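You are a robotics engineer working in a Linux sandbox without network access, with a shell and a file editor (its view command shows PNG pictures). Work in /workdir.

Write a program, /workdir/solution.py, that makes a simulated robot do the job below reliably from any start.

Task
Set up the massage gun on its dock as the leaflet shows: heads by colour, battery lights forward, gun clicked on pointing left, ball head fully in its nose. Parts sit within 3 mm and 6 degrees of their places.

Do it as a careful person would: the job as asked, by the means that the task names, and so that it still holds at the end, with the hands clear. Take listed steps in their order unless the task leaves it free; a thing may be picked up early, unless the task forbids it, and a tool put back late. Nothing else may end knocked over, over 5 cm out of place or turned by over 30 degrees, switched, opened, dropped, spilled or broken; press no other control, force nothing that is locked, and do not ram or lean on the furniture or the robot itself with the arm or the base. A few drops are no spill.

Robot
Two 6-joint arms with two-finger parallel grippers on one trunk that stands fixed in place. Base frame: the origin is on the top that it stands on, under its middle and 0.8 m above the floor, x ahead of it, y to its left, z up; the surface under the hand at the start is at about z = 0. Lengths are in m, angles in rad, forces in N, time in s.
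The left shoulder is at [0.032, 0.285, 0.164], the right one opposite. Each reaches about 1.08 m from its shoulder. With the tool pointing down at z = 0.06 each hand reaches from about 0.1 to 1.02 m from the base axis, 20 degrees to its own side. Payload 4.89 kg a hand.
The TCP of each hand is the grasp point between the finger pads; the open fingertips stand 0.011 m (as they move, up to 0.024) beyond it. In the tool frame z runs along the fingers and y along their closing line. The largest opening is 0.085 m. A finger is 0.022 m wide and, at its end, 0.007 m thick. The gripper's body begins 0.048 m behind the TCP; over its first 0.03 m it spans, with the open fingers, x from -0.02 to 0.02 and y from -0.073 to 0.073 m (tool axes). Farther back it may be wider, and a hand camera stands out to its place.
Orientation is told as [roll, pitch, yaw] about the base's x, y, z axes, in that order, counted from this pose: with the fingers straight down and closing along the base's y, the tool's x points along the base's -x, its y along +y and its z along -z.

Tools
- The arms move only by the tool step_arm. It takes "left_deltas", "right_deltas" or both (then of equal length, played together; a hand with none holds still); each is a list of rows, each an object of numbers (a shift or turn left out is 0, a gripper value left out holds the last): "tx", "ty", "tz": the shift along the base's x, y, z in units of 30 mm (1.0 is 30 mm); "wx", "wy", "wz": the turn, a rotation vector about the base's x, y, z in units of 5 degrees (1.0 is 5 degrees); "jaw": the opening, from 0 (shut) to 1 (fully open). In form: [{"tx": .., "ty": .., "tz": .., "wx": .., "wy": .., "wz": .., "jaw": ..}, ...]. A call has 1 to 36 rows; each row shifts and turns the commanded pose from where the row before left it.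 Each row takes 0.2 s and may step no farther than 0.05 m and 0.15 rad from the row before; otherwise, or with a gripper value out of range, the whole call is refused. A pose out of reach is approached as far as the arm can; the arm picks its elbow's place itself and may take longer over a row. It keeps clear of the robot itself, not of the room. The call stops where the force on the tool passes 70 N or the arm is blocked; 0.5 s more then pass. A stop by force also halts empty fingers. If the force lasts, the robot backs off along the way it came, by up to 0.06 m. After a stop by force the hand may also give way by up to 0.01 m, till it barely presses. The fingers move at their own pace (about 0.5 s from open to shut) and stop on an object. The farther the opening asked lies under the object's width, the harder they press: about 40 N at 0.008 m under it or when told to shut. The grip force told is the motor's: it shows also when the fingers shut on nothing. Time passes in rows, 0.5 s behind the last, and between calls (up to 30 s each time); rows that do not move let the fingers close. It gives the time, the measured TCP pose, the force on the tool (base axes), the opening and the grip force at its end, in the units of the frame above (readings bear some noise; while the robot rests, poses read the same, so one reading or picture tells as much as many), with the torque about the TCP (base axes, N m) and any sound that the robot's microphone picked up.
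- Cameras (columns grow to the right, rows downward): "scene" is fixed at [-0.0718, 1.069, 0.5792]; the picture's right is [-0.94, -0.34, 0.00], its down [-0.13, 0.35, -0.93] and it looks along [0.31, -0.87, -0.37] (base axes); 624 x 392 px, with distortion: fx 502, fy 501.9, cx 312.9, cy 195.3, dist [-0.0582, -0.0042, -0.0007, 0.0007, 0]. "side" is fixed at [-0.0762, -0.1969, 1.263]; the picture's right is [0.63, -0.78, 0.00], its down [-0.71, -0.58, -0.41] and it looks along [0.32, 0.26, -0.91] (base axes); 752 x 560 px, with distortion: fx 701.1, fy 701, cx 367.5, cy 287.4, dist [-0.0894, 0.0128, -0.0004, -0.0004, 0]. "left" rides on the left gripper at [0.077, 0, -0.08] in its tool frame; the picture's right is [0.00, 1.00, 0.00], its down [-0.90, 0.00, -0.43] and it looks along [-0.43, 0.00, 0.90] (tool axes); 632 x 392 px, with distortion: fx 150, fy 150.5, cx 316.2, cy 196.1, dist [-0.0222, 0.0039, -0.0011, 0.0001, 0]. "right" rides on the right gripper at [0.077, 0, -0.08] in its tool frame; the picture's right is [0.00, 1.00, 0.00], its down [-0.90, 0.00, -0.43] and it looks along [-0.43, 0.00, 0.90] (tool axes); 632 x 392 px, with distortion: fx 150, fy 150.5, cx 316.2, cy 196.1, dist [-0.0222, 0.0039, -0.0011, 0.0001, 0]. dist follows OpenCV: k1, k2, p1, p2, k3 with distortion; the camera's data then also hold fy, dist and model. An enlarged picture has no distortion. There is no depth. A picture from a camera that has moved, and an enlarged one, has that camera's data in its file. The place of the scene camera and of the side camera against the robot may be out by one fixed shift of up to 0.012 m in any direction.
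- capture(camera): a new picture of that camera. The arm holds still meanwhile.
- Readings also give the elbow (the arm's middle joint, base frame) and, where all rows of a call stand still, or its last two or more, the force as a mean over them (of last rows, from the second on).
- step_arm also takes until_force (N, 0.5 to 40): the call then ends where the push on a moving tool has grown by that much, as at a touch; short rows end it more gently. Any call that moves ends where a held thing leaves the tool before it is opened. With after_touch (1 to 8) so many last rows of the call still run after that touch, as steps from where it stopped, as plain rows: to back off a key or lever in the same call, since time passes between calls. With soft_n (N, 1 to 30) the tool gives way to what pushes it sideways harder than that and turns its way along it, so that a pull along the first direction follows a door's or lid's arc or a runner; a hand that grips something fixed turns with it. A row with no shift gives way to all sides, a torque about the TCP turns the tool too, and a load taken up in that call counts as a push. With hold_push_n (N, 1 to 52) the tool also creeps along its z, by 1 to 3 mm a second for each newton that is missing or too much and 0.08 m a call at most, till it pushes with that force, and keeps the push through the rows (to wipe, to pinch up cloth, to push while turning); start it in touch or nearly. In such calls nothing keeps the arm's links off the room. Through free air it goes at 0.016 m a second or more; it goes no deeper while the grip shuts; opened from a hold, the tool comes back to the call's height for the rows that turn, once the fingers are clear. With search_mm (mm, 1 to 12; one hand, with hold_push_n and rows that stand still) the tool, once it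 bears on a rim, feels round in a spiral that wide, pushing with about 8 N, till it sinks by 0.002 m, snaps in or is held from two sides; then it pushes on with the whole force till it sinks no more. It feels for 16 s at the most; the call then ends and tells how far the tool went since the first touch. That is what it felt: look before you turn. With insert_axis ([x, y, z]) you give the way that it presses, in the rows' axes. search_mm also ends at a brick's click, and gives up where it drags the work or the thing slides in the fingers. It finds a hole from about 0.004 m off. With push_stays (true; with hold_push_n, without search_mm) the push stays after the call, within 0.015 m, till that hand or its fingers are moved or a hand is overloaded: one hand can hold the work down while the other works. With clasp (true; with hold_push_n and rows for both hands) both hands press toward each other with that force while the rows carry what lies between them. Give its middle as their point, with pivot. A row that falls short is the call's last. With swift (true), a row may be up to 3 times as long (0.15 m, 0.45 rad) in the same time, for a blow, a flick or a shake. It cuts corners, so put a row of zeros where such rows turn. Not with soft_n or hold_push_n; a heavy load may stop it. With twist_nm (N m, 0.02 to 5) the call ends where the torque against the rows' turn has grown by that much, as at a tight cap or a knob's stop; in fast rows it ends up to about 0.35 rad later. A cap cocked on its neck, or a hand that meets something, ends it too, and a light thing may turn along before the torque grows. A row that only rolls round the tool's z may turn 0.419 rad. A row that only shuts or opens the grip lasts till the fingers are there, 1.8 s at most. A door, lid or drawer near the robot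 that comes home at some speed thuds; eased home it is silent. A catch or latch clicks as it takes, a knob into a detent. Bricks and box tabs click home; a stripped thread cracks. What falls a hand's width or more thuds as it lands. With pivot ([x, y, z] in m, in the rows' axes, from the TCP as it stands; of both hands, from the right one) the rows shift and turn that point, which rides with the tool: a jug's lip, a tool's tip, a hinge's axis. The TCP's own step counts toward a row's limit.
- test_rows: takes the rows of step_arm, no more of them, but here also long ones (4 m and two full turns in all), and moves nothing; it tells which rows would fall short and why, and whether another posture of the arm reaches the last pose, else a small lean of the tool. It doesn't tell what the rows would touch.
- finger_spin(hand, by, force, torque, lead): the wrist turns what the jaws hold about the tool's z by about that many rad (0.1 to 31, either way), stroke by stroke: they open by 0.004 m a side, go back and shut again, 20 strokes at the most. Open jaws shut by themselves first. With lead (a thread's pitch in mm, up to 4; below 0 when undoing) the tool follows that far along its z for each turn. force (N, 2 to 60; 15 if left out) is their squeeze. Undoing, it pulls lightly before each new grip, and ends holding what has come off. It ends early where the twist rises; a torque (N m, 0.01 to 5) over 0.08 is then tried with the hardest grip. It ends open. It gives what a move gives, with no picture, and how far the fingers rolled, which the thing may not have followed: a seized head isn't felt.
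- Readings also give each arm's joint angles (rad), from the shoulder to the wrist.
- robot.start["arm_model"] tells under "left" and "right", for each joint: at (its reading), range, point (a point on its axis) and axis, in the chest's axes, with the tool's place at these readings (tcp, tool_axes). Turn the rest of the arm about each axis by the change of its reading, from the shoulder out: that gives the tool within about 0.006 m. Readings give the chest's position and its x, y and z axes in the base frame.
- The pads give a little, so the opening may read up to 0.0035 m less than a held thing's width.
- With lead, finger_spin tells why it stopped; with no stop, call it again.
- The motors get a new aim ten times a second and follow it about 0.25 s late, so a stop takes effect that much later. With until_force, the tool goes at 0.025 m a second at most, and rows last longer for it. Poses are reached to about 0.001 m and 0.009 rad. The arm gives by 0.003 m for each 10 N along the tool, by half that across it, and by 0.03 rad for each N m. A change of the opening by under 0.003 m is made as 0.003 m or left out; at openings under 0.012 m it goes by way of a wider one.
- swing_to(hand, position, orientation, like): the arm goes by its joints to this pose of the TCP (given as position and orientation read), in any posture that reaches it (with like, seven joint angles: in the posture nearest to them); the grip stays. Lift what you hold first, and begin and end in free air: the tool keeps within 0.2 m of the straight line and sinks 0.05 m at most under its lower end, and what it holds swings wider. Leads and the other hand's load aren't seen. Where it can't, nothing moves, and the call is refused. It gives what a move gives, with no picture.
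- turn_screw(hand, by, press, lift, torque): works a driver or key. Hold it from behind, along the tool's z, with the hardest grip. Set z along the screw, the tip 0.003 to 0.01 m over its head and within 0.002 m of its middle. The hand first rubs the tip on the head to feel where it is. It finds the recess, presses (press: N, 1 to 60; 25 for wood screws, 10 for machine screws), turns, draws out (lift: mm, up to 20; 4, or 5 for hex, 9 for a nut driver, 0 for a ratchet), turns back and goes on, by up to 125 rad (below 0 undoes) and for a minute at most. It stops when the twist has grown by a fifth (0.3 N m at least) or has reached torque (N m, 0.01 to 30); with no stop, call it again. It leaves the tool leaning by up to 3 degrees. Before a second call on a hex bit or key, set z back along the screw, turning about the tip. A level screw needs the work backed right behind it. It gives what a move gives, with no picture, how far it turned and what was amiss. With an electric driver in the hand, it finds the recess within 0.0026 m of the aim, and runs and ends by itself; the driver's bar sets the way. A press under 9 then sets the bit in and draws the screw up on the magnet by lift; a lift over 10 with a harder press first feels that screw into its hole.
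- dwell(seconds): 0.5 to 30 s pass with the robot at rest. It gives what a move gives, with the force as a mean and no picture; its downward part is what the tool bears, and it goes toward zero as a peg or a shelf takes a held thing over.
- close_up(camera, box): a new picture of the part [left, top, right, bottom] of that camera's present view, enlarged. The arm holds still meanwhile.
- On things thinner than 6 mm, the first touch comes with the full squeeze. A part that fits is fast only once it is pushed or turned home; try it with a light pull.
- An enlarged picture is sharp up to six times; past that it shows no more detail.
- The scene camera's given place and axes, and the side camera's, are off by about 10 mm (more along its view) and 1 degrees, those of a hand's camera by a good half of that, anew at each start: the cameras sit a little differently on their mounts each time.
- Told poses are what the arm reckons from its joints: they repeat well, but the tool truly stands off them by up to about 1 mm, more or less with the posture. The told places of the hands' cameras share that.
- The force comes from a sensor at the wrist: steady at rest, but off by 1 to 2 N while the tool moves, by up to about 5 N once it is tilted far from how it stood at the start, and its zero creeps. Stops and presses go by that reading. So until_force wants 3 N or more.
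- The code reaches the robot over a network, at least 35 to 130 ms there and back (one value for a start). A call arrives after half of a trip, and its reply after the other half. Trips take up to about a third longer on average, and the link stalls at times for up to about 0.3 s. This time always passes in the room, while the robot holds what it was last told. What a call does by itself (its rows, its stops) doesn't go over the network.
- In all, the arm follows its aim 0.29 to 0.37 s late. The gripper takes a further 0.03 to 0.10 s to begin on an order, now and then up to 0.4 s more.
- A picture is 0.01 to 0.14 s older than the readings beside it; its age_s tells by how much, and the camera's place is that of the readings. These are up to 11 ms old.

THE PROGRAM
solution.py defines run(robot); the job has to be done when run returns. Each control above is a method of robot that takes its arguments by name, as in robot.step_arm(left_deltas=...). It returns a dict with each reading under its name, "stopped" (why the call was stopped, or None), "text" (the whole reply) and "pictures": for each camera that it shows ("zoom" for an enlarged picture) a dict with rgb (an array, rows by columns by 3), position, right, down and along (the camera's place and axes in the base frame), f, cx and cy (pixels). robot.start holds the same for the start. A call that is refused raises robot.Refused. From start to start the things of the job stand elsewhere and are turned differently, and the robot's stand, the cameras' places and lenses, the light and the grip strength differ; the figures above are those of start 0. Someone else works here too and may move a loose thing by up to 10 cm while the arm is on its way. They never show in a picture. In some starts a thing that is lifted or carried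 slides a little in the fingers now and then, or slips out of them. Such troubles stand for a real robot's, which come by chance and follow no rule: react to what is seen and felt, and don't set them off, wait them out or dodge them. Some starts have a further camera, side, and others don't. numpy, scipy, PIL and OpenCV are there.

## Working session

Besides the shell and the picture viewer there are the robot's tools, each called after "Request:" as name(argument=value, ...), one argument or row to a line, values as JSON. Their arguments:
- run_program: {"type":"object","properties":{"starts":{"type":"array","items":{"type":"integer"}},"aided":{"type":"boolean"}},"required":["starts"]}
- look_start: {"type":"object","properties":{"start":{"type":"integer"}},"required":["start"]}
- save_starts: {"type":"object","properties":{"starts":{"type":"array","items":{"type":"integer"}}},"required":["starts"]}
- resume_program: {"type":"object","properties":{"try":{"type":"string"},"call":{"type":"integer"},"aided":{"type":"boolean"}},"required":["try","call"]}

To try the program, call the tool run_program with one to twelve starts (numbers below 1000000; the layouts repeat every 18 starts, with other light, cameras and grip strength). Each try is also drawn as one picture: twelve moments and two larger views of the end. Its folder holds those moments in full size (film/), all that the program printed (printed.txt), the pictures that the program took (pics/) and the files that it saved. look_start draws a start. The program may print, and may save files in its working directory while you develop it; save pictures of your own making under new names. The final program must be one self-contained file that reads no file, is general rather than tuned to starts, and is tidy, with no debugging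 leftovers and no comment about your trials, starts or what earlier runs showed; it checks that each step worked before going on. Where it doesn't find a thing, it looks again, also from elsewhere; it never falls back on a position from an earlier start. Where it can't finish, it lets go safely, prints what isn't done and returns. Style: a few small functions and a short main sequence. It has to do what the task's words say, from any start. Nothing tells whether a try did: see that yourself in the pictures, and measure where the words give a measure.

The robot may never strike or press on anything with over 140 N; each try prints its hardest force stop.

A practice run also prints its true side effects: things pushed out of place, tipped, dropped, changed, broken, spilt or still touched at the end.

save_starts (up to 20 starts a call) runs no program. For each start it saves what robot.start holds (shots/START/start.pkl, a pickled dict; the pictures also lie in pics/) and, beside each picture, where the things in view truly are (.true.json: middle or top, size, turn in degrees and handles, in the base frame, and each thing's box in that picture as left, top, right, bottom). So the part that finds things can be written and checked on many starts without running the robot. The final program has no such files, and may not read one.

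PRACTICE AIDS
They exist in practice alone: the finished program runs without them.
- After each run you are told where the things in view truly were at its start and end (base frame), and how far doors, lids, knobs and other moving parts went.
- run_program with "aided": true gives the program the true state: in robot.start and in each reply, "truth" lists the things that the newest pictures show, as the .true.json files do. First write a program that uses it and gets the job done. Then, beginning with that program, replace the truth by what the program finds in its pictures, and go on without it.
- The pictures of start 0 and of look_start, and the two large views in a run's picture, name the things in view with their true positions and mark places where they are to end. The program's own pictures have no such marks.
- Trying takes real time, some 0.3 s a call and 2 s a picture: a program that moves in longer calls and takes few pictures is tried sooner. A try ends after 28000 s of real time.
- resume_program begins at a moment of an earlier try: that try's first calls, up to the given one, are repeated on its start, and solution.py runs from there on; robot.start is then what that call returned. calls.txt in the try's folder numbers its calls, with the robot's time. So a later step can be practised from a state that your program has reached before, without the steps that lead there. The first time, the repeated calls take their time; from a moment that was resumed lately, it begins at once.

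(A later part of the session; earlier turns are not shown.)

Request:
run_program(
  starts=[434,440,441,444,445,447,448,449],
  aided=true,
)

```text
start 434: the program ran to its end; ended at 968 s after 452 calls; force stops 0; side effects: none; picture: runs/033_start434/film.png
truly, at the start (base frame, m): flat massage head middle [0.433, -0.072, 0.033], turned -92.0 degrees; bullet massage head middle [0.431, 0.113, 0.043], turned 87.0 degrees; fork massage head middle [0.395, -0.188, 0.047], turned -90.0 degrees; wedge massage head middle [0.395, 0.032, 0.046], turned -90.0 degrees; cushion massage head middle [0.395, -0.133, 0.041], turned -90.0 degrees; spiked massage head middle [0.395, -0.023, 0.041], turned -90.0 degrees; battery pack middle [0.313, 0.245, 0.059], turned -107.0 degrees; ball massage head middle [0.25, 0.181, 0.029], turned -90.0 degrees; massage gun middle [0.319, -0.31, 0.032], turned 13.0 degrees; mat spray trigger middle [0.41, -0.419, 0.18], turned to -0.0 degrees (shut 0.0, open 20.0); mat spray middle [0.44, -0.415, 0.112], turned 8.0 degrees; foam roller middle [0.58, -0.46, 0.165], turned 0.0 degrees; massage gun leaflet middle [0.568, -0.05, 0.133], turned -90.0 degrees; sponge middle [0.325, -0.425, 0.016]; add key middle [0.231, -0.405, 0.059], slid to -0.0 (shut 0.0, open 0.002); start key middle [0.231, -0.445, 0.059], slid to -0.0 (shut 0.0, open 0.002)
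truly, at the end (base frame, m): flat massage head middle [0.294, -0.038, 0.049], turned -83.0 degrees; bullet massage head middle [0.294, -0.095, 0.059], turned 115.0 degrees; fork massage head middle [0.294, -0.152, 0.059], turned -90.0 degrees; wedge massage head middle [0.236, -0.038, 0.058], turned -90.0 degrees; cushion massage head middle [0.236, -0.094, 0.053], turned -66.0 degrees; spiked massage head middle [0.236, -0.152, 0.053], turned -90.0 degrees; battery pack middle [0.266, 0.038, 0.065], turned -90.0 degrees; ball massage head middle [0.265, 0.129, 0.159], turned 162.0 degrees; massage gun middle [0.265, 0.05, 0.141], turned -90.0 degrees; mat spray trigger middle [0.41, -0.419, 0.18], turned to -0.0 degrees (shut 0.0, open 20.0); foam roller middle [0.58, -0.46, 0.165], turned 0.0 degrees; massage ball middle [0.532, -0.608, 0.038], turned 0.0 degrees; massage ball middle [0.532, -0.672, 0.038], turned 0.0 degrees; mat spray middle [0.44, -0.415, 0.112], turned 8.0 degrees; massage ball middle [0.587, -0.64, 0.038], turned 0.0 degrees; ball bowl middle [0.55, -0.64, 0.028], turned 0.0 degrees
truly, parts that move: mat spray trigger turns from 0 (shut) to 20 (open) degrees: -0 at the start, -0 to -0 on the way, -0 at the end; add key slides from 0 (shut) to 2 (open) mm: -0 at the start, -0 to -0 on the way, -0 at the end; start key slides from 0 (shut) to 2 (open) mm: -0 at the start, -0 to -0 on the way, -0 at the end; clear key slides from 0 (shut) to 2 (open) mm: -0 at the start, -0 to -0 on the way, -0 at the end
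flat head: the right hand was stopped: the held thing left the tool (injected)
cushion head: the right hand was stopped: the held thing left the tool (injected)
wedge head: the left hand was stopped: the held thing left the tool (injected)
gun: the right hand was stopped: the held thing left the tool (injected)
ball head: the left hand was stopped: the held thing left the tool (injected)
The massage gun is set up.

start 440: the program ran to its end; ended at 1054 s after 447 calls; force stops 0; side effects: none; picture: runs/033_start440/film.png
truly, at the start (base frame, m): flat massage head middle [0.395, -0.078, 0.037], turned -90.0 degrees; bullet massage head middle [0.362, 0.098, 0.043], turned -4.0 degrees; fork massage head middle [0.395, -0.188, 0.047], turned -90.0 degrees; wedge massage head middle [0.395, 0.032, 0.046], turned -90.0 degrees; cushion massage head middle [0.395, -0.133, 0.041], turned -90.0 degrees; spiked massage head middle [0.395, -0.023, 0.041], turned -90.0 degrees; battery pack middle [0.308, 0.221, 0.059], turned 57.0 degrees; ball massage head middle [0.25, 0.181, 0.029], turned -90.0 degrees; massage gun middle [0.337, -0.304, 0.032], turned 133.0 degrees; mat spray trigger middle [0.41, -0.419, 0.18], turned to -0.0 degrees (shut 0.0, open 20.0); foam roller middle [0.58, -0.46, 0.165], turned 0.0 degrees; mat spray middle [0.44, -0.415, 0.112], turned 8.0 degrees; massage gun leaflet middle [0.568, -0.05, 0.133], turned -90.0 degrees; massage ball middle [0.532, -0.608, 0.038], turned 0.0 degrees; yoga block middle [0.572, 0.388, 0.038], turned 84.0 degrees; massage ball middle [0.587, -0.64, 0.038], turned 0.0 degrees
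truly, at the end (base frame, m): flat massage head middle [0.294, -0.038, 0.049], turned -89.0 degrees; bullet massage head middle [0.294, -0.095, 0.059], turned 128.0 degrees; fork massage head middle [0.294, -0.152, 0.059], turned -90.0 degrees; wedge massage head middle [0.236, -0.038, 0.058], turned -90.0 degrees; cushion massage head middle [0.236, -0.095, 0.053], turned 121.0 degrees; spiked massage head middle [0.237, -0.152, 0.053], turned 54.0 degrees; battery pack middle [0.266, 0.038, 0.065], turned -90.0 degrees; ball massage head middle [0.265, 0.128, 0.159], turned 55.0 degrees; massage gun middle [0.266, 0.05, 0.141], turned -90.0 degrees; mat spray trigger middle [0.41, -0.419, 0.18], turned to -0.0 degrees (shut 0.0, open 20.0); foam roller middle [0.58, -0.46, 0.165], turned 0.0 degrees; massage ball middle [0.532, -0.608, 0.038], turned 0.0 degrees; massage ball middle [0.532, -0.672, 0.038], turned 0.0 degrees; mat spray middle [0.44, -0.415, 0.112], turned 8.0 degrees; massage ball middle [0.587, -0.64, 0.038], turned 0.0 degrees; ball bowl middle [0.55, -0.64, 0.028], turned 0.0 degrees
truly, parts that move: mat spray trigger turns from 0 (shut) to 20 (open) degrees: -0 at the start, -0 to -0 on the way, -0 at the end; add key slides from 0 (shut) to 2 (open) mm: -0 at the start, -0 to -0 on the way, -0 at the end; start key slides from 0 (shut) to 2 (open) mm: -0 at the start, -0 to -0 on the way, -0 at the end; clear key slides from 0 (shut) to 2 (open) mm: -0 at the start, -0 to -0 on the way, -0 at the end
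fork head: the right hand was stopped: the held thing left the tool (injected)
bullet head: the right hand was stopped: the held thing left the tool (injected)
spiked head: the right hand was stopped: the held thing left the tool (injected)
cushion head: the right hand was stopped: the held thing left the tool (injected)
battery: the right hand was stopped: the held thing left the tool (injected)
gun: the right hand was stopped: the held thing left the tool (injected)
The massage gun is set up.

start 441: the program ran to its end; ended at 1148 s after 490 calls; force stops 0; side effects: none; picture: runs/033_start441/film.png
truly, at the start (base frame, m): flat massage head middle [0.395, -0.078, 0.037], turned -90.0 degrees; bullet massage head middle [0.352, 0.121, 0.043], turned -159.0 degrees; fork massage head middle [0.366, -0.19, 0.046], turned -90.0 degrees; wedge massage head middle [0.362, 0.065, 0.042], turned -5.0 degrees; cushion massage head middle [0.424, -0.145, 0.041], turned 8.0 degrees; spiked massage head middle [0.395, -0.023, 0.041], turned -90.0 degrees; battery pack middle [0.343, 0.275, 0.053], turned -100.0 degrees; ball massage head middle [0.25, 0.181, 0.029], turned -90.0 degrees; massage gun middle [0.352, -0.307, 0.032], turned -128.0 degrees; foam roller middle [0.58, -0.46, 0.165], turned 0.0 degrees; mat spray trigger middle [0.41, -0.419, 0.18], turned to -0.0 degrees (shut 0.0, open 20.0); mat spray middle [0.44, -0.415, 0.112], turned 8.0 degrees; massage gun leaflet middle [0.568, -0.05, 0.133], turned -90.0 degrees; massage ball middle [0.532, -0.608, 0.038], turned 0.0 degrees; massage ball middle [0.587, -0.64, 0.038], turned 0.0 degrees; ball bowl middle [0.55, -0.64, 0.028], turned 0.0 degrees
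truly, at the end (base frame, m): flat massage head middle [0.294, -0.038, 0.049], turned -88.0 degrees; bullet massage head middle [0.295, -0.095, 0.059], turned -94.0 degrees; fork massage head middle [0.295, -0.152, 0.059], turned -90.0 degrees; wedge massage head middle [0.236, -0.038, 0.058], turned -89.0 degrees; cushion massage head middle [0.236, -0.095, 0.053], turned -51.0 degrees; spiked massage head middle [0.236, -0.152, 0.053], turned -89.0 degrees; battery pack middle [0.265, 0.038, 0.065], turned -90.0 degrees; ball massage head middle [0.265, 0.129, 0.159], turned 3.0 degrees; massage gun middle [0.265, 0.05, 0.141], turned -90.0 degrees; mat spray trigger middle [0.41, -0.419, 0.18], turned to -0.0 degrees (shut 0.0, open 20.0); foam roller middle [0.58, -0.46, 0.165], turned 0.0 degrees; massage ball middle [0.532, -0.608, 0.038], turned 0.0 degrees; massage ball middle [0.532, -0.672, 0.038], turned 0.0 degrees; mat spray middle [0.44, -0.415, 0.112], turned 8.0 degrees; massage ball middle [0.587, -0.64, 0.038], turned 0.0 degrees; ball bowl middle [0.55, -0.64, 0.028], turned 0.0 degrees
truly, parts that move: mat spray trigger turns from 0 (shut) to 20 (open) degrees: -0 at the start, -0 to -0 on the way, -0 at the end; add key slides from 0 (shut) to 2 (open) mm: -0 at the start, -0 to -0 on the way, -0 at the end; start key slides from 0 (shut) to 2 (open) mm: -0 at the start, -0 to -0 on the way, -0 at the end; clear key slides from 0 (shut) to 2 (open) mm: -0 at the start, -0 to -0 on the way, -0 at the end
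fork head: the right hand was stopped: the held thing left the tool (injected)
flat head: the right hand was stopped: the held thing left the tool (injected)
cushion head: the right hand was stopped: the held thing left the tool (injected)
wedge head: the left hand was stopped: the held thing left the tool (injected)
battery: the left hand was stopped: the held thing left the tool (injected)
gun: the gun is not where it was
ball head: the left hand was stopped: the held thing left the tool (injected)
The massage gun is set up.

start 444: the program ran to its end; ended at 1076 s after 523 calls; force stops 0; side effects: none; picture: runs/033_start444/film.png
truly, at the start (base frame, m): flat massage head middle [0.395, -0.178, 0.037], turned -90.0 degrees; bullet massage head middle [0.395, -0.012, 0.047], turned -90.0 degrees; fork massage head middle [0.361, -0.296, 0.043], turned -109.0 degrees; wedge massage head middle [0.395, -0.068, 0.046], turned -90.0 degrees; cushion massage head middle [0.395, -0.233, 0.041], turned -90.0 degrees; spiked massage head middle [0.395, -0.123, 0.041], turned -90.0 degrees; battery pack middle [0.452, 0.105, 0.059], turned 99.0 degrees; ball massage head middle [0.25, 0.081, 0.029], turned -90.0 degrees; massage gun middle [0.257, -0.369, 0.032], turned -177.0 degrees; mat spray trigger middle [0.41, -0.519, 0.18], turned to -0.0 degrees (shut 0.0, open 20.0); foam roller middle [0.58, -0.56, 0.165], turned 0.0 degrees; mat spray middle [0.44, -0.515, 0.112], turned 8.0 degrees; massage gun leaflet middle [0.568, -0.15, 0.133], turned -90.0 degrees; massage ball middle [0.532, -0.708, 0.038], turned 0.0 degrees; massage gun work board middle [0.32, -0.15, 0.016], turned -90.0 degrees; sponge middle [0.325, -0.525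, 0.016]
truly, at the end (base frame, m): flat massage head middle [0.293, -0.138, 0.049], turned -73.0 degrees; bullet massage head middle [0.294, -0.194, 0.059], turned -87.0 degrees; fork massage head middle [0.294, -0.251, 0.059], turned -90.0 degrees; wedge massage head middle [0.236, -0.137, 0.058], turned -90.0 degrees; cushion massage head middle [0.236, -0.194, 0.053], turned 167.0 degrees; spiked massage head middle [0.236, -0.252, 0.053], turned -162.0 degrees; battery pack middle [0.265, -0.062, 0.065], turned -90.0 degrees; ball massage head middle [0.265, 0.029, 0.159], turned 141.0 degrees; massage gun middle [0.265, -0.05, 0.141], turned -90.0 degrees; mat spray trigger middle [0.41, -0.519, 0.18], turned to -0.0 degrees (shut 0.0, open 20.0); foam roller middle [0.58, -0.56, 0.165], turned 0.0 degrees; mat spray middle [0.44, -0.515, 0.112], turned 8.0 degrees; massage ball middle [0.532, -0.708, 0.038], turned 0.0 degrees; stretch strap middle [0.381, -0.699, 0.019], its own corners [[0.218, -0.665, 0.002], [0.411, -0.72, 0.001], [0.411, -0.72, 0.041], [0.218, -0.625, 0.002]], 21% lying open; massage ball middle [0.532, -0.772, 0.038], turned 0.0 degrees; massage ball middle [0.587, -0.74, 0.038], turned 0.0 degrees
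truly, parts that move: mat spray trigger turns from 0 (shut) to 20 (open) degrees: -0 at the start, -0 to -0 on the way, -0 at the end; add key slides from 0 (shut) to 2 (open) mm: -0 at the start, -0 to -0 on the way, -0 at the end; start key slides from 0 (shut) to 2 (open) mm: -0 at the start, -0 to -0 on the way, -0 at the end; clear key slides from 0 (shut) to 2 (open) mm: -0 at the start, -0 to -0 on the way, -0 at the end
fork head: the right hand was stopped: the held thing left the tool (injected)
bullet head: the right hand was stopped: the held thing left the tool (injected)
flat head: the right hand was stopped: the held thing left the tool (injected)
spiked head: the right hand was stopped: the held thing left the tool (injected)
cushion head: the right hand was stopped: the held thing left the tool (injected)
battery: the right hand was stopped: the held thing left the tool (injected)
gun: the right hand was stopped: the held thing left the tool (injected)
gun: the gun is not where it was
ball head: the right hand was stopped: the held thing left the tool (injected)
The massage gun is set up.

start 445: the program ran to its end; ended at 1575 s after 574 calls; force stops 0; side effects: none; picture: runs/033_start445/film.png
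truly, at the start (base frame, m): flat massage head middle [0.395, -0.028, 0.037], turned -90.0 degrees; bullet massage head middle [0.439, 0.139, 0.043], turned 105.0 degrees; fork massage head middle [0.395, -0.138, 0.047], turned -90.0 degrees; wedge massage head middle [0.395, 0.082, 0.046], turned -90.0 degrees; cushion massage head middle [0.395, -0.083, 0.041], turned -90.0 degrees; spiked massage head middle [0.427, 0.029, 0.037], turned 107.0 degrees; battery pack middle [0.314, 0.179, 0.059], turned -125.0 degrees; ball massage head middle [0.25, 0.231, 0.029], turned -90.0 degrees; massage gun middle [0.349, -0.238, 0.032], turned -121.0 degrees; mat spray trigger middle [0.41, -0.369, 0.18], turned to -0.0 degrees (shut 0.0, open 20.0); foam roller middle [0.58, -0.41, 0.165], turned 0.0 degrees; mat spray middle [0.44, -0.365, 0.112], turned 8.0 degrees; sponge middle [0.325, -0.375, 0.016]; massage gun leaflet middle [0.568, 0.0, 0.133], turned -90.0 degrees; add key middle [0.231, -0.355, 0.059], slid to -0.0 (shut 0.0, open 0.002); start key middle [0.231, -0.395, 0.059], slid to -0.0 (shut 0.0, open 0.002)
truly, at the end (base frame, m): flat massage head middle [0.294, 0.012, 0.049], turned -90.0 degrees; bullet massage head middle [0.294, -0.045, 0.059], turned 149.0 degrees; fork massage head middle [0.295, -0.102, 0.059], turned -90.0 degrees; wedge massage head middle [0.236, 0.012, 0.058], turned -90.0 degrees; cushion massage head middle [0.235, -0.045, 0.053], turned -73.0 degrees; spiked massage head middle [0.499, -0.253, 0.014], turned -30.0 degrees; battery pack middle [0.266, 0.088, 0.065], turned -90.0 degrees; ball massage head middle [0.265, 0.179, 0.16], turned 173.0 degrees; massage gun middle [0.266, 0.1, 0.141], turned -90.0 degrees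; foam roller middle [0.58, -0.41, 0.165], turned 0.0 degrees; mat spray trigger middle [0.41, -0.369, 0.18], turned to -0.0 degrees (shut 0.0, open 20.0); massage ball middle [0.532, -0.622, 0.038], turned 0.0 degrees; massage ball middle [0.532, -0.558, 0.038], turned 0.0 degrees; massage ball middle [0.587, -0.59, 0.038], turned 0.0 degrees; ball bowl middle [0.55, -0.59, 0.028], turned 0.0 degrees; stretch strap middle [0.381, -0.549, 0.019], its own corners [[0.218, -0.515, 0.002], [0.411, -0.57, 0.001], [0.411, -0.57, 0.041], [0.218, -0.475, 0.002]], 21% lying open
truly, parts that move: mat spray trigger turns from 0 (shut) to 20 (open) degrees: -0 at the start, -0 to -0 on the way, -0 at the end; add key slides from 0 (shut) to 2 (open) mm: -0 at the start, -0 to -0 on the way, -0 at the end; start key slides from 0 (shut) to 2 (open) mm: -0 at the start, -0 to -0 on the way, -0 at the end; clear key slides from 0 (shut) to 2 (open) mm: -0 at the start, -0 to -0 on the way, -0 at the end
spiked head: the right hand was stopped: the held thing left the tool (injected)
spiked head: the right hand was stopped: stopped in row 6 (right hand): the held thing left the tool; the commanded pose is now the measured one
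spiked head: the fingers met something on their way to the spiked head
spiked head: the fingers cannot get at the spiked head
cushion head: the right hand was stopped: the held thing left the tool (injected)
spiked head: the fingers cannot get at the spiked head
spiked head: the fingers cannot get at the spiked head
spiked head: the fingers cannot get at the spiked head
battery: the right hand was stopped: the held thing left the tool (injected)
ball head: the left hand was stopped: the held thing left the tool (injected)
ball head: the fingers cannot get at the ball head
ball head: the fingers cannot get at the ball head
ball head: the fingers cannot get at the ball head
ball head: the fingers cannot get at the ball head
ball head: the fingers cannot get at the ball head
spiked head: the fingers cannot get at the spiked head
spiked head: the fingers cannot get at the spiked head
spiked head: the fingers cannot get at the spiked head
spiked head: the fingers cannot get at the spiked head
spiked head: the fingers cannot get at the spiked head
spiked head: the fingers cannot get at the spiked head
Not done: spiked head

start 447: the program ran to its end; ended at 1770 s after 744 calls; force stops 0; side effects: none; picture: runs/033_start447/film.png
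truly, at the start (base frame, m): flat massage head middle [0.395, -0.078, 0.037], turned -90.0 degrees; bullet massage head middle [0.431, 0.085, 0.043], turned -75.0 degrees; fork massage head middle [0.395, -0.188, 0.047], turned -90.0 degrees; wedge massage head middle [0.453, 0.039, 0.033], turned -12.0 degrees; cushion massage head middle [0.438, -0.132, 0.037], turned -8.0 degrees; spiked massage head middle [0.395, -0.023, 0.041], turned -90.0 degrees; battery pack middle [0.402, 0.211, 0.059], turned -18.0 degrees; ball massage head middle [0.25, 0.181, 0.029], turned -94.0 degrees; massage gun middle [0.278, -0.282, 0.053], turned 0.0 degrees; foam roller middle [0.58, -0.46, 0.165], turned 0.0 degrees; mat spray trigger middle [0.41, -0.419, 0.18], turned to -0.0 degrees (shut 0.0, open 20.0); massage gun leaflet middle [0.568, -0.05, 0.133], turned -90.0 degrees; mat spray middle [0.44, -0.415, 0.112], turned 8.0 degrees; massage ball middle [0.532, -0.608, 0.038], turned 0.0 degrees; sponge middle [0.325, -0.425, 0.016]; massage gun work board middle [0.32, -0.05, 0.016], turned -90.0 degrees
truly, at the end (base frame, m): flat massage head middle [0.294, -0.039, 0.049], turned -90.0 degrees; bullet massage head middle [0.294, -0.095, 0.059], turned -81.0 degrees; fork massage head middle [0.294, -0.153, 0.059], turned -90.0 degrees; wedge massage head middle [0.236, -0.038, 0.058], turned -92.0 degrees; cushion massage head middle [0.236, -0.096, 0.053], turned -82.0 degrees; spiked massage head middle [0.236, -0.152, 0.053], turned -89.0 degrees; battery pack middle [0.265, 0.037, 0.065], turned -90.0 degrees; ball massage head middle [0.265, 0.128, 0.159], turned -176.0 degrees; massage gun middle [0.265, 0.049, 0.141], turned -90.0 degrees; mat spray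 trigger middle [0.41, -0.419, 0.18], turned to -0.0 degrees (shut 0.0, open 20.0); foam roller middle [0.58, -0.46, 0.165], turned 0.0 degrees; massage ball middle [0.532, -0.608, 0.038], turned 0.0 degrees; massage ball middle [0.532, -0.672, 0.038], turned 0.0 degrees; mat spray middle [0.44, -0.415, 0.112], turned 8.0 degrees; massage ball middle [0.587, -0.64, 0.038], turned 0.0 degrees; ball bowl middle [0.55, -0.64, 0.028], turned 0.0 degrees
truly, parts that move: mat spray trigger turns from 0 (shut) to 20 (open) degrees: -0 at the start, -0 to -0 on the way, -0 at the end; add key slides from 0 (shut) to 2 (open) mm: -0 at the start, -0 to -0 on the way, -0 at the end; start key slides from 0 (shut) to 2 (open) mm: -0 at the start, -0 to -0 on the way, -0 at the end; clear key slides from 0 (shut) to 2 (open) mm: -0 at the start, -0 to -0 on the way, -0 at the end
fork head: the right hand was stopped: the held thing left the tool (injected)
bullet head: the right hand was stopped: the held thing left the tool (injected)
spiked head: the right hand was stopped: the held thing left the tool (injected)
cushion head: the right hand was stopped: the held thing left the tool (injected)
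wedge head: the left hand was stopped: the held thing left the tool (injected)
wedge head: the fingers met something on their way to the wedge head
battery: the right hand was stopped: the held thing left the tool (injected)
gun: the right hand was stopped: the held thing left the tool (injected)
ball head: the left hand was stopped: the held thing left the tool (injected)
The massage gun is set up.

start 448: the program ran to its end; ended at 1791 s after 562 calls; force stops 0; side effects: none; picture: runs/033_start448/film.png
truly, at the start (base frame, m): flat massage head middle [0.395, -0.028, 0.037], turned -90.0 degrees; bullet massage head middle [0.395, 0.138, 0.047], turned -90.0 degrees; fork massage head middle [0.395, -0.138, 0.047], turned -90.0 degrees; wedge massage head middle [0.439, 0.054, 0.042], turned -73.0 degrees; cushion massage head middle [0.395, -0.083, 0.041], turned -90.0 degrees; spiked massage head middle [0.395, 0.027, 0.041], turned -90.0 degrees; battery pack middle [0.38, 0.269, 0.059], turned 24.0 degrees; ball massage head middle [0.25, 0.231, 0.029], turned -90.0 degrees; massage gun middle [0.355, -0.246, 0.032], turned 11.0 degrees; mat spray trigger middle [0.41, -0.369, 0.18], turned to -0.0 degrees (shut 0.0, open 20.0); foam roller middle [0.58, -0.41, 0.165], turned 0.0 degrees; mat spray middle [0.44, -0.365, 0.112], turned 8.0 degrees; massage gun leaflet middle [0.568, 0.013, 0.133], turned -90.0 degrees; sponge middle [0.325, -0.375, 0.016]; yoga block middle [0.572, 0.438, 0.038], turned 84.0 degrees; add key middle [0.231, -0.355, 0.059], slid to -0.0 (shut 0.0, open 0.002)
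truly, at the end (base frame, m): flat massage head middle [0.294, 0.012, 0.049], turned 64.0 degrees; bullet massage head middle [0.294, -0.045, 0.059], turned -93.0 degrees; fork massage head middle [0.294, -0.102, 0.059], turned -90.0 degrees; wedge massage head middle [0.236, 0.012, 0.058], turned 90.0 degrees; cushion massage head middle [0.236, -0.046, 0.053], turned 117.0 degrees; spiked massage head middle [0.236, -0.102, 0.053], turned -90.0 degrees; battery pack middle [0.265, 0.087, 0.065], turned -90.0 degrees; ball massage head middle [0.142, 0.355, 0.015], turned 167.0 degrees; massage gun middle [0.265, 0.099, 0.141], turned -90.0 degrees; foam roller middle [0.58, -0.41, 0.165], turned 0.0 degrees; mat spray trigger middle [0.41, -0.369, 0.18], turned to -0.0 degrees (shut 0.0, open 20.0); massage ball middle [0.532, -0.622, 0.038], turned 0.0 degrees; massage ball middle [0.532, -0.558, 0.038], turned 0.0 degrees; massage ball middle [0.587, -0.59, 0.038], turned 0.0 degrees; ball bowl middle [0.55, -0.59, 0.028], turned 0.0 degrees; stretch strap middle [0.381, -0.549, 0.019], its own corners [[0.218, -0.515, 0.002], [0.411, -0.57, 0.001], [0.411, -0.57, 0.041], [0.218, -0.475, 0.002]], 21% lying open
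truly, parts that move: mat spray trigger turns from 0 (shut) to 20 (open) degrees: -0 at the start, -0 to -0 on the way, -0 at the end; add key slides from 0 (shut) to 2 (open) mm: -0 at the start, -0 to -0 on the way, -0 at the end; start key slides from 0 (shut) to 2 (open) mm: -0 at the start, -0 to -0 on the way, -0 at the end; clear key slides from 0 (shut) to 2 (open) mm: -0 at the start, -0 to -0 on the way, -0 at the end
fork head: the right hand was stopped: the held thing left the tool (injected)
flat head: the right hand was stopped: the held thing left the tool (injected)
spiked head: the right hand was stopped: the held thing left the tool (injected)
cushion head: the right hand was stopped: the held thing left the tool (injected)
cushion head: the fingers cannot get at the cushion head
cushion head: the right hand was stopped: the held thing left the tool (injected)
wedge head: the right hand was stopped: the held thing left the tool (injected)
gun: the right hand was stopped: stopped in row 2 (right hand): the held thing left the tool; the commanded pose is now the measured one
ball head: the left hand was stopped: the held thing left the tool (injected)
ball head: the fingers cannot get at the ball head
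ball head: the fingers cannot get at the ball head
ball head: the fingers cannot get at the ball head
ball head: the fingers cannot get at the ball head
ball head: the fingers cannot get at the ball head
ball head: the fingers cannot get at the ball head
ball head: the fingers cannot get at the ball head
ball head: the fingers cannot get at the ball head
ball head: the fingers cannot get at the ball head
ball head: the fingers cannot get at the ball head
ball head: the fingers cannot get at the ball head
ball head: the fingers cannot get at the ball head
Not done: ball head

start 449: the program ran to its end; ended at 975 s after 451 calls; force stops 0; side effects: none; picture: runs/033_start449/film.png
truly, at the start (base frame, m): flat massage head middle [0.395, -0.078, 0.037], turned -90.0 degrees; bullet massage head middle [0.356, 0.116, 0.043], turned -104.0 degrees; fork massage head middle [0.395, -0.188, 0.047], turned -90.0 degrees; wedge massage head middle [0.359, 0.028, 0.042], turned 67.0 degrees; cushion massage head middle [0.395, -0.133, 0.041], turned -90.0 degrees; spiked massage head middle [0.395, -0.023, 0.041], turned -90.0 degrees; battery pack middle [0.4, 0.209, 0.059], turned -179.0 degrees; ball massage head middle [0.25, 0.181, 0.029], turned -90.0 degrees; massage gun middle [0.249, -0.319, 0.032], turned 118.0 degrees; mat spray trigger middle [0.41, -0.419, 0.18], turned to -0.0 degrees (shut 0.0, open 20.0); foam roller middle [0.58, -0.46, 0.165], turned 0.0 degrees; mat spray middle [0.44, -0.415, 0.112], turned 8.0 degrees; massage gun leaflet middle [0.568, -0.05, 0.133], turned -90.0 degrees; sponge middle [0.325, -0.425, 0.016]; add key middle [0.231, -0.405, 0.059], slid to -0.0 (shut 0.0, open 0.002); start key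 middle [0.231, -0.445, 0.059], slid to -0.0 (shut 0.0, open 0.002)
truly, at the end (base frame, m): flat massage head middle [0.294, -0.038, 0.049], turned -11.0 degrees; bullet massage head middle [0.295, -0.095, 0.059], turned -168.0 degrees; fork massage head middle [0.294, -0.152, 0.059], turned -90.0 degrees; wedge massage head middle [0.236, -0.038, 0.058], turned 90.0 degrees; cushion massage head middle [0.236, -0.095, 0.053], turned -62.0 degrees; spiked massage head middle [0.236, -0.152, 0.053], turned -89.0 degrees; battery pack middle [0.265, 0.038, 0.065], turned -90.0 degrees; ball massage head middle [0.266, 0.129, 0.159], turned 135.0 degrees; massage gun middle [0.265, 0.05, 0.141], turned -90.0 degrees; mat spray trigger middle [0.41, -0.419, 0.18], turned to -0.0 degrees (shut 0.0, open 20.0); foam roller middle [0.58, -0.46, 0.165], turned 0.0 degrees; massage ball middle [0.532, -0.608, 0.038], turned 0.0 degrees; massage ball middle [0.532, -0.672, 0.038], turned 0.0 degrees; mat spray middle [0.44, -0.415, 0.112], turned 8.0 degrees; massage ball middle [0.587, -0.64, 0.038], turned 0.0 degrees; ball bowl middle [0.55, -0.64, 0.028], turned 0.0 degrees
truly, parts that move: mat spray trigger turns from 0 (shut) to 20 (open) degrees: -0 at the start, -0 to -0 on the way, -0 at the end; add key slides from 0 (shut) to 2 (open) mm: -0 at the start, -0 to -0 on the way, -0 at the end; start key slides from 0 (shut) to 2 (open) mm: -0 at the start, -0 to -0 on the way, -0 at the end; middle bench drawer slides from 0 (shut) to 360 (open) mm: 0 at the start, 0 to 0 on the way, 0 at the end; clear key slides from 0 (shut) to 2 (open) mm: -0 at the start, -0 to -0 on the way, -0 at the end
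fork head: the right hand was stopped: the held thing left the tool (injected)
bullet head: the right hand was stopped: the held thing left the tool (injected)
flat head: the right hand was stopped: the held thing left the tool (injected)
spiked head: the right hand was stopped: the held thing left the tool (injected)
cushion head: the right hand was stopped: the held thing left the tool (injected)
wedge head: the right hand was stopped: the held thing left the tool (injected)
gun: the right hand was stopped: the held thing left the tool (injected)
The massage gun is set up.
```

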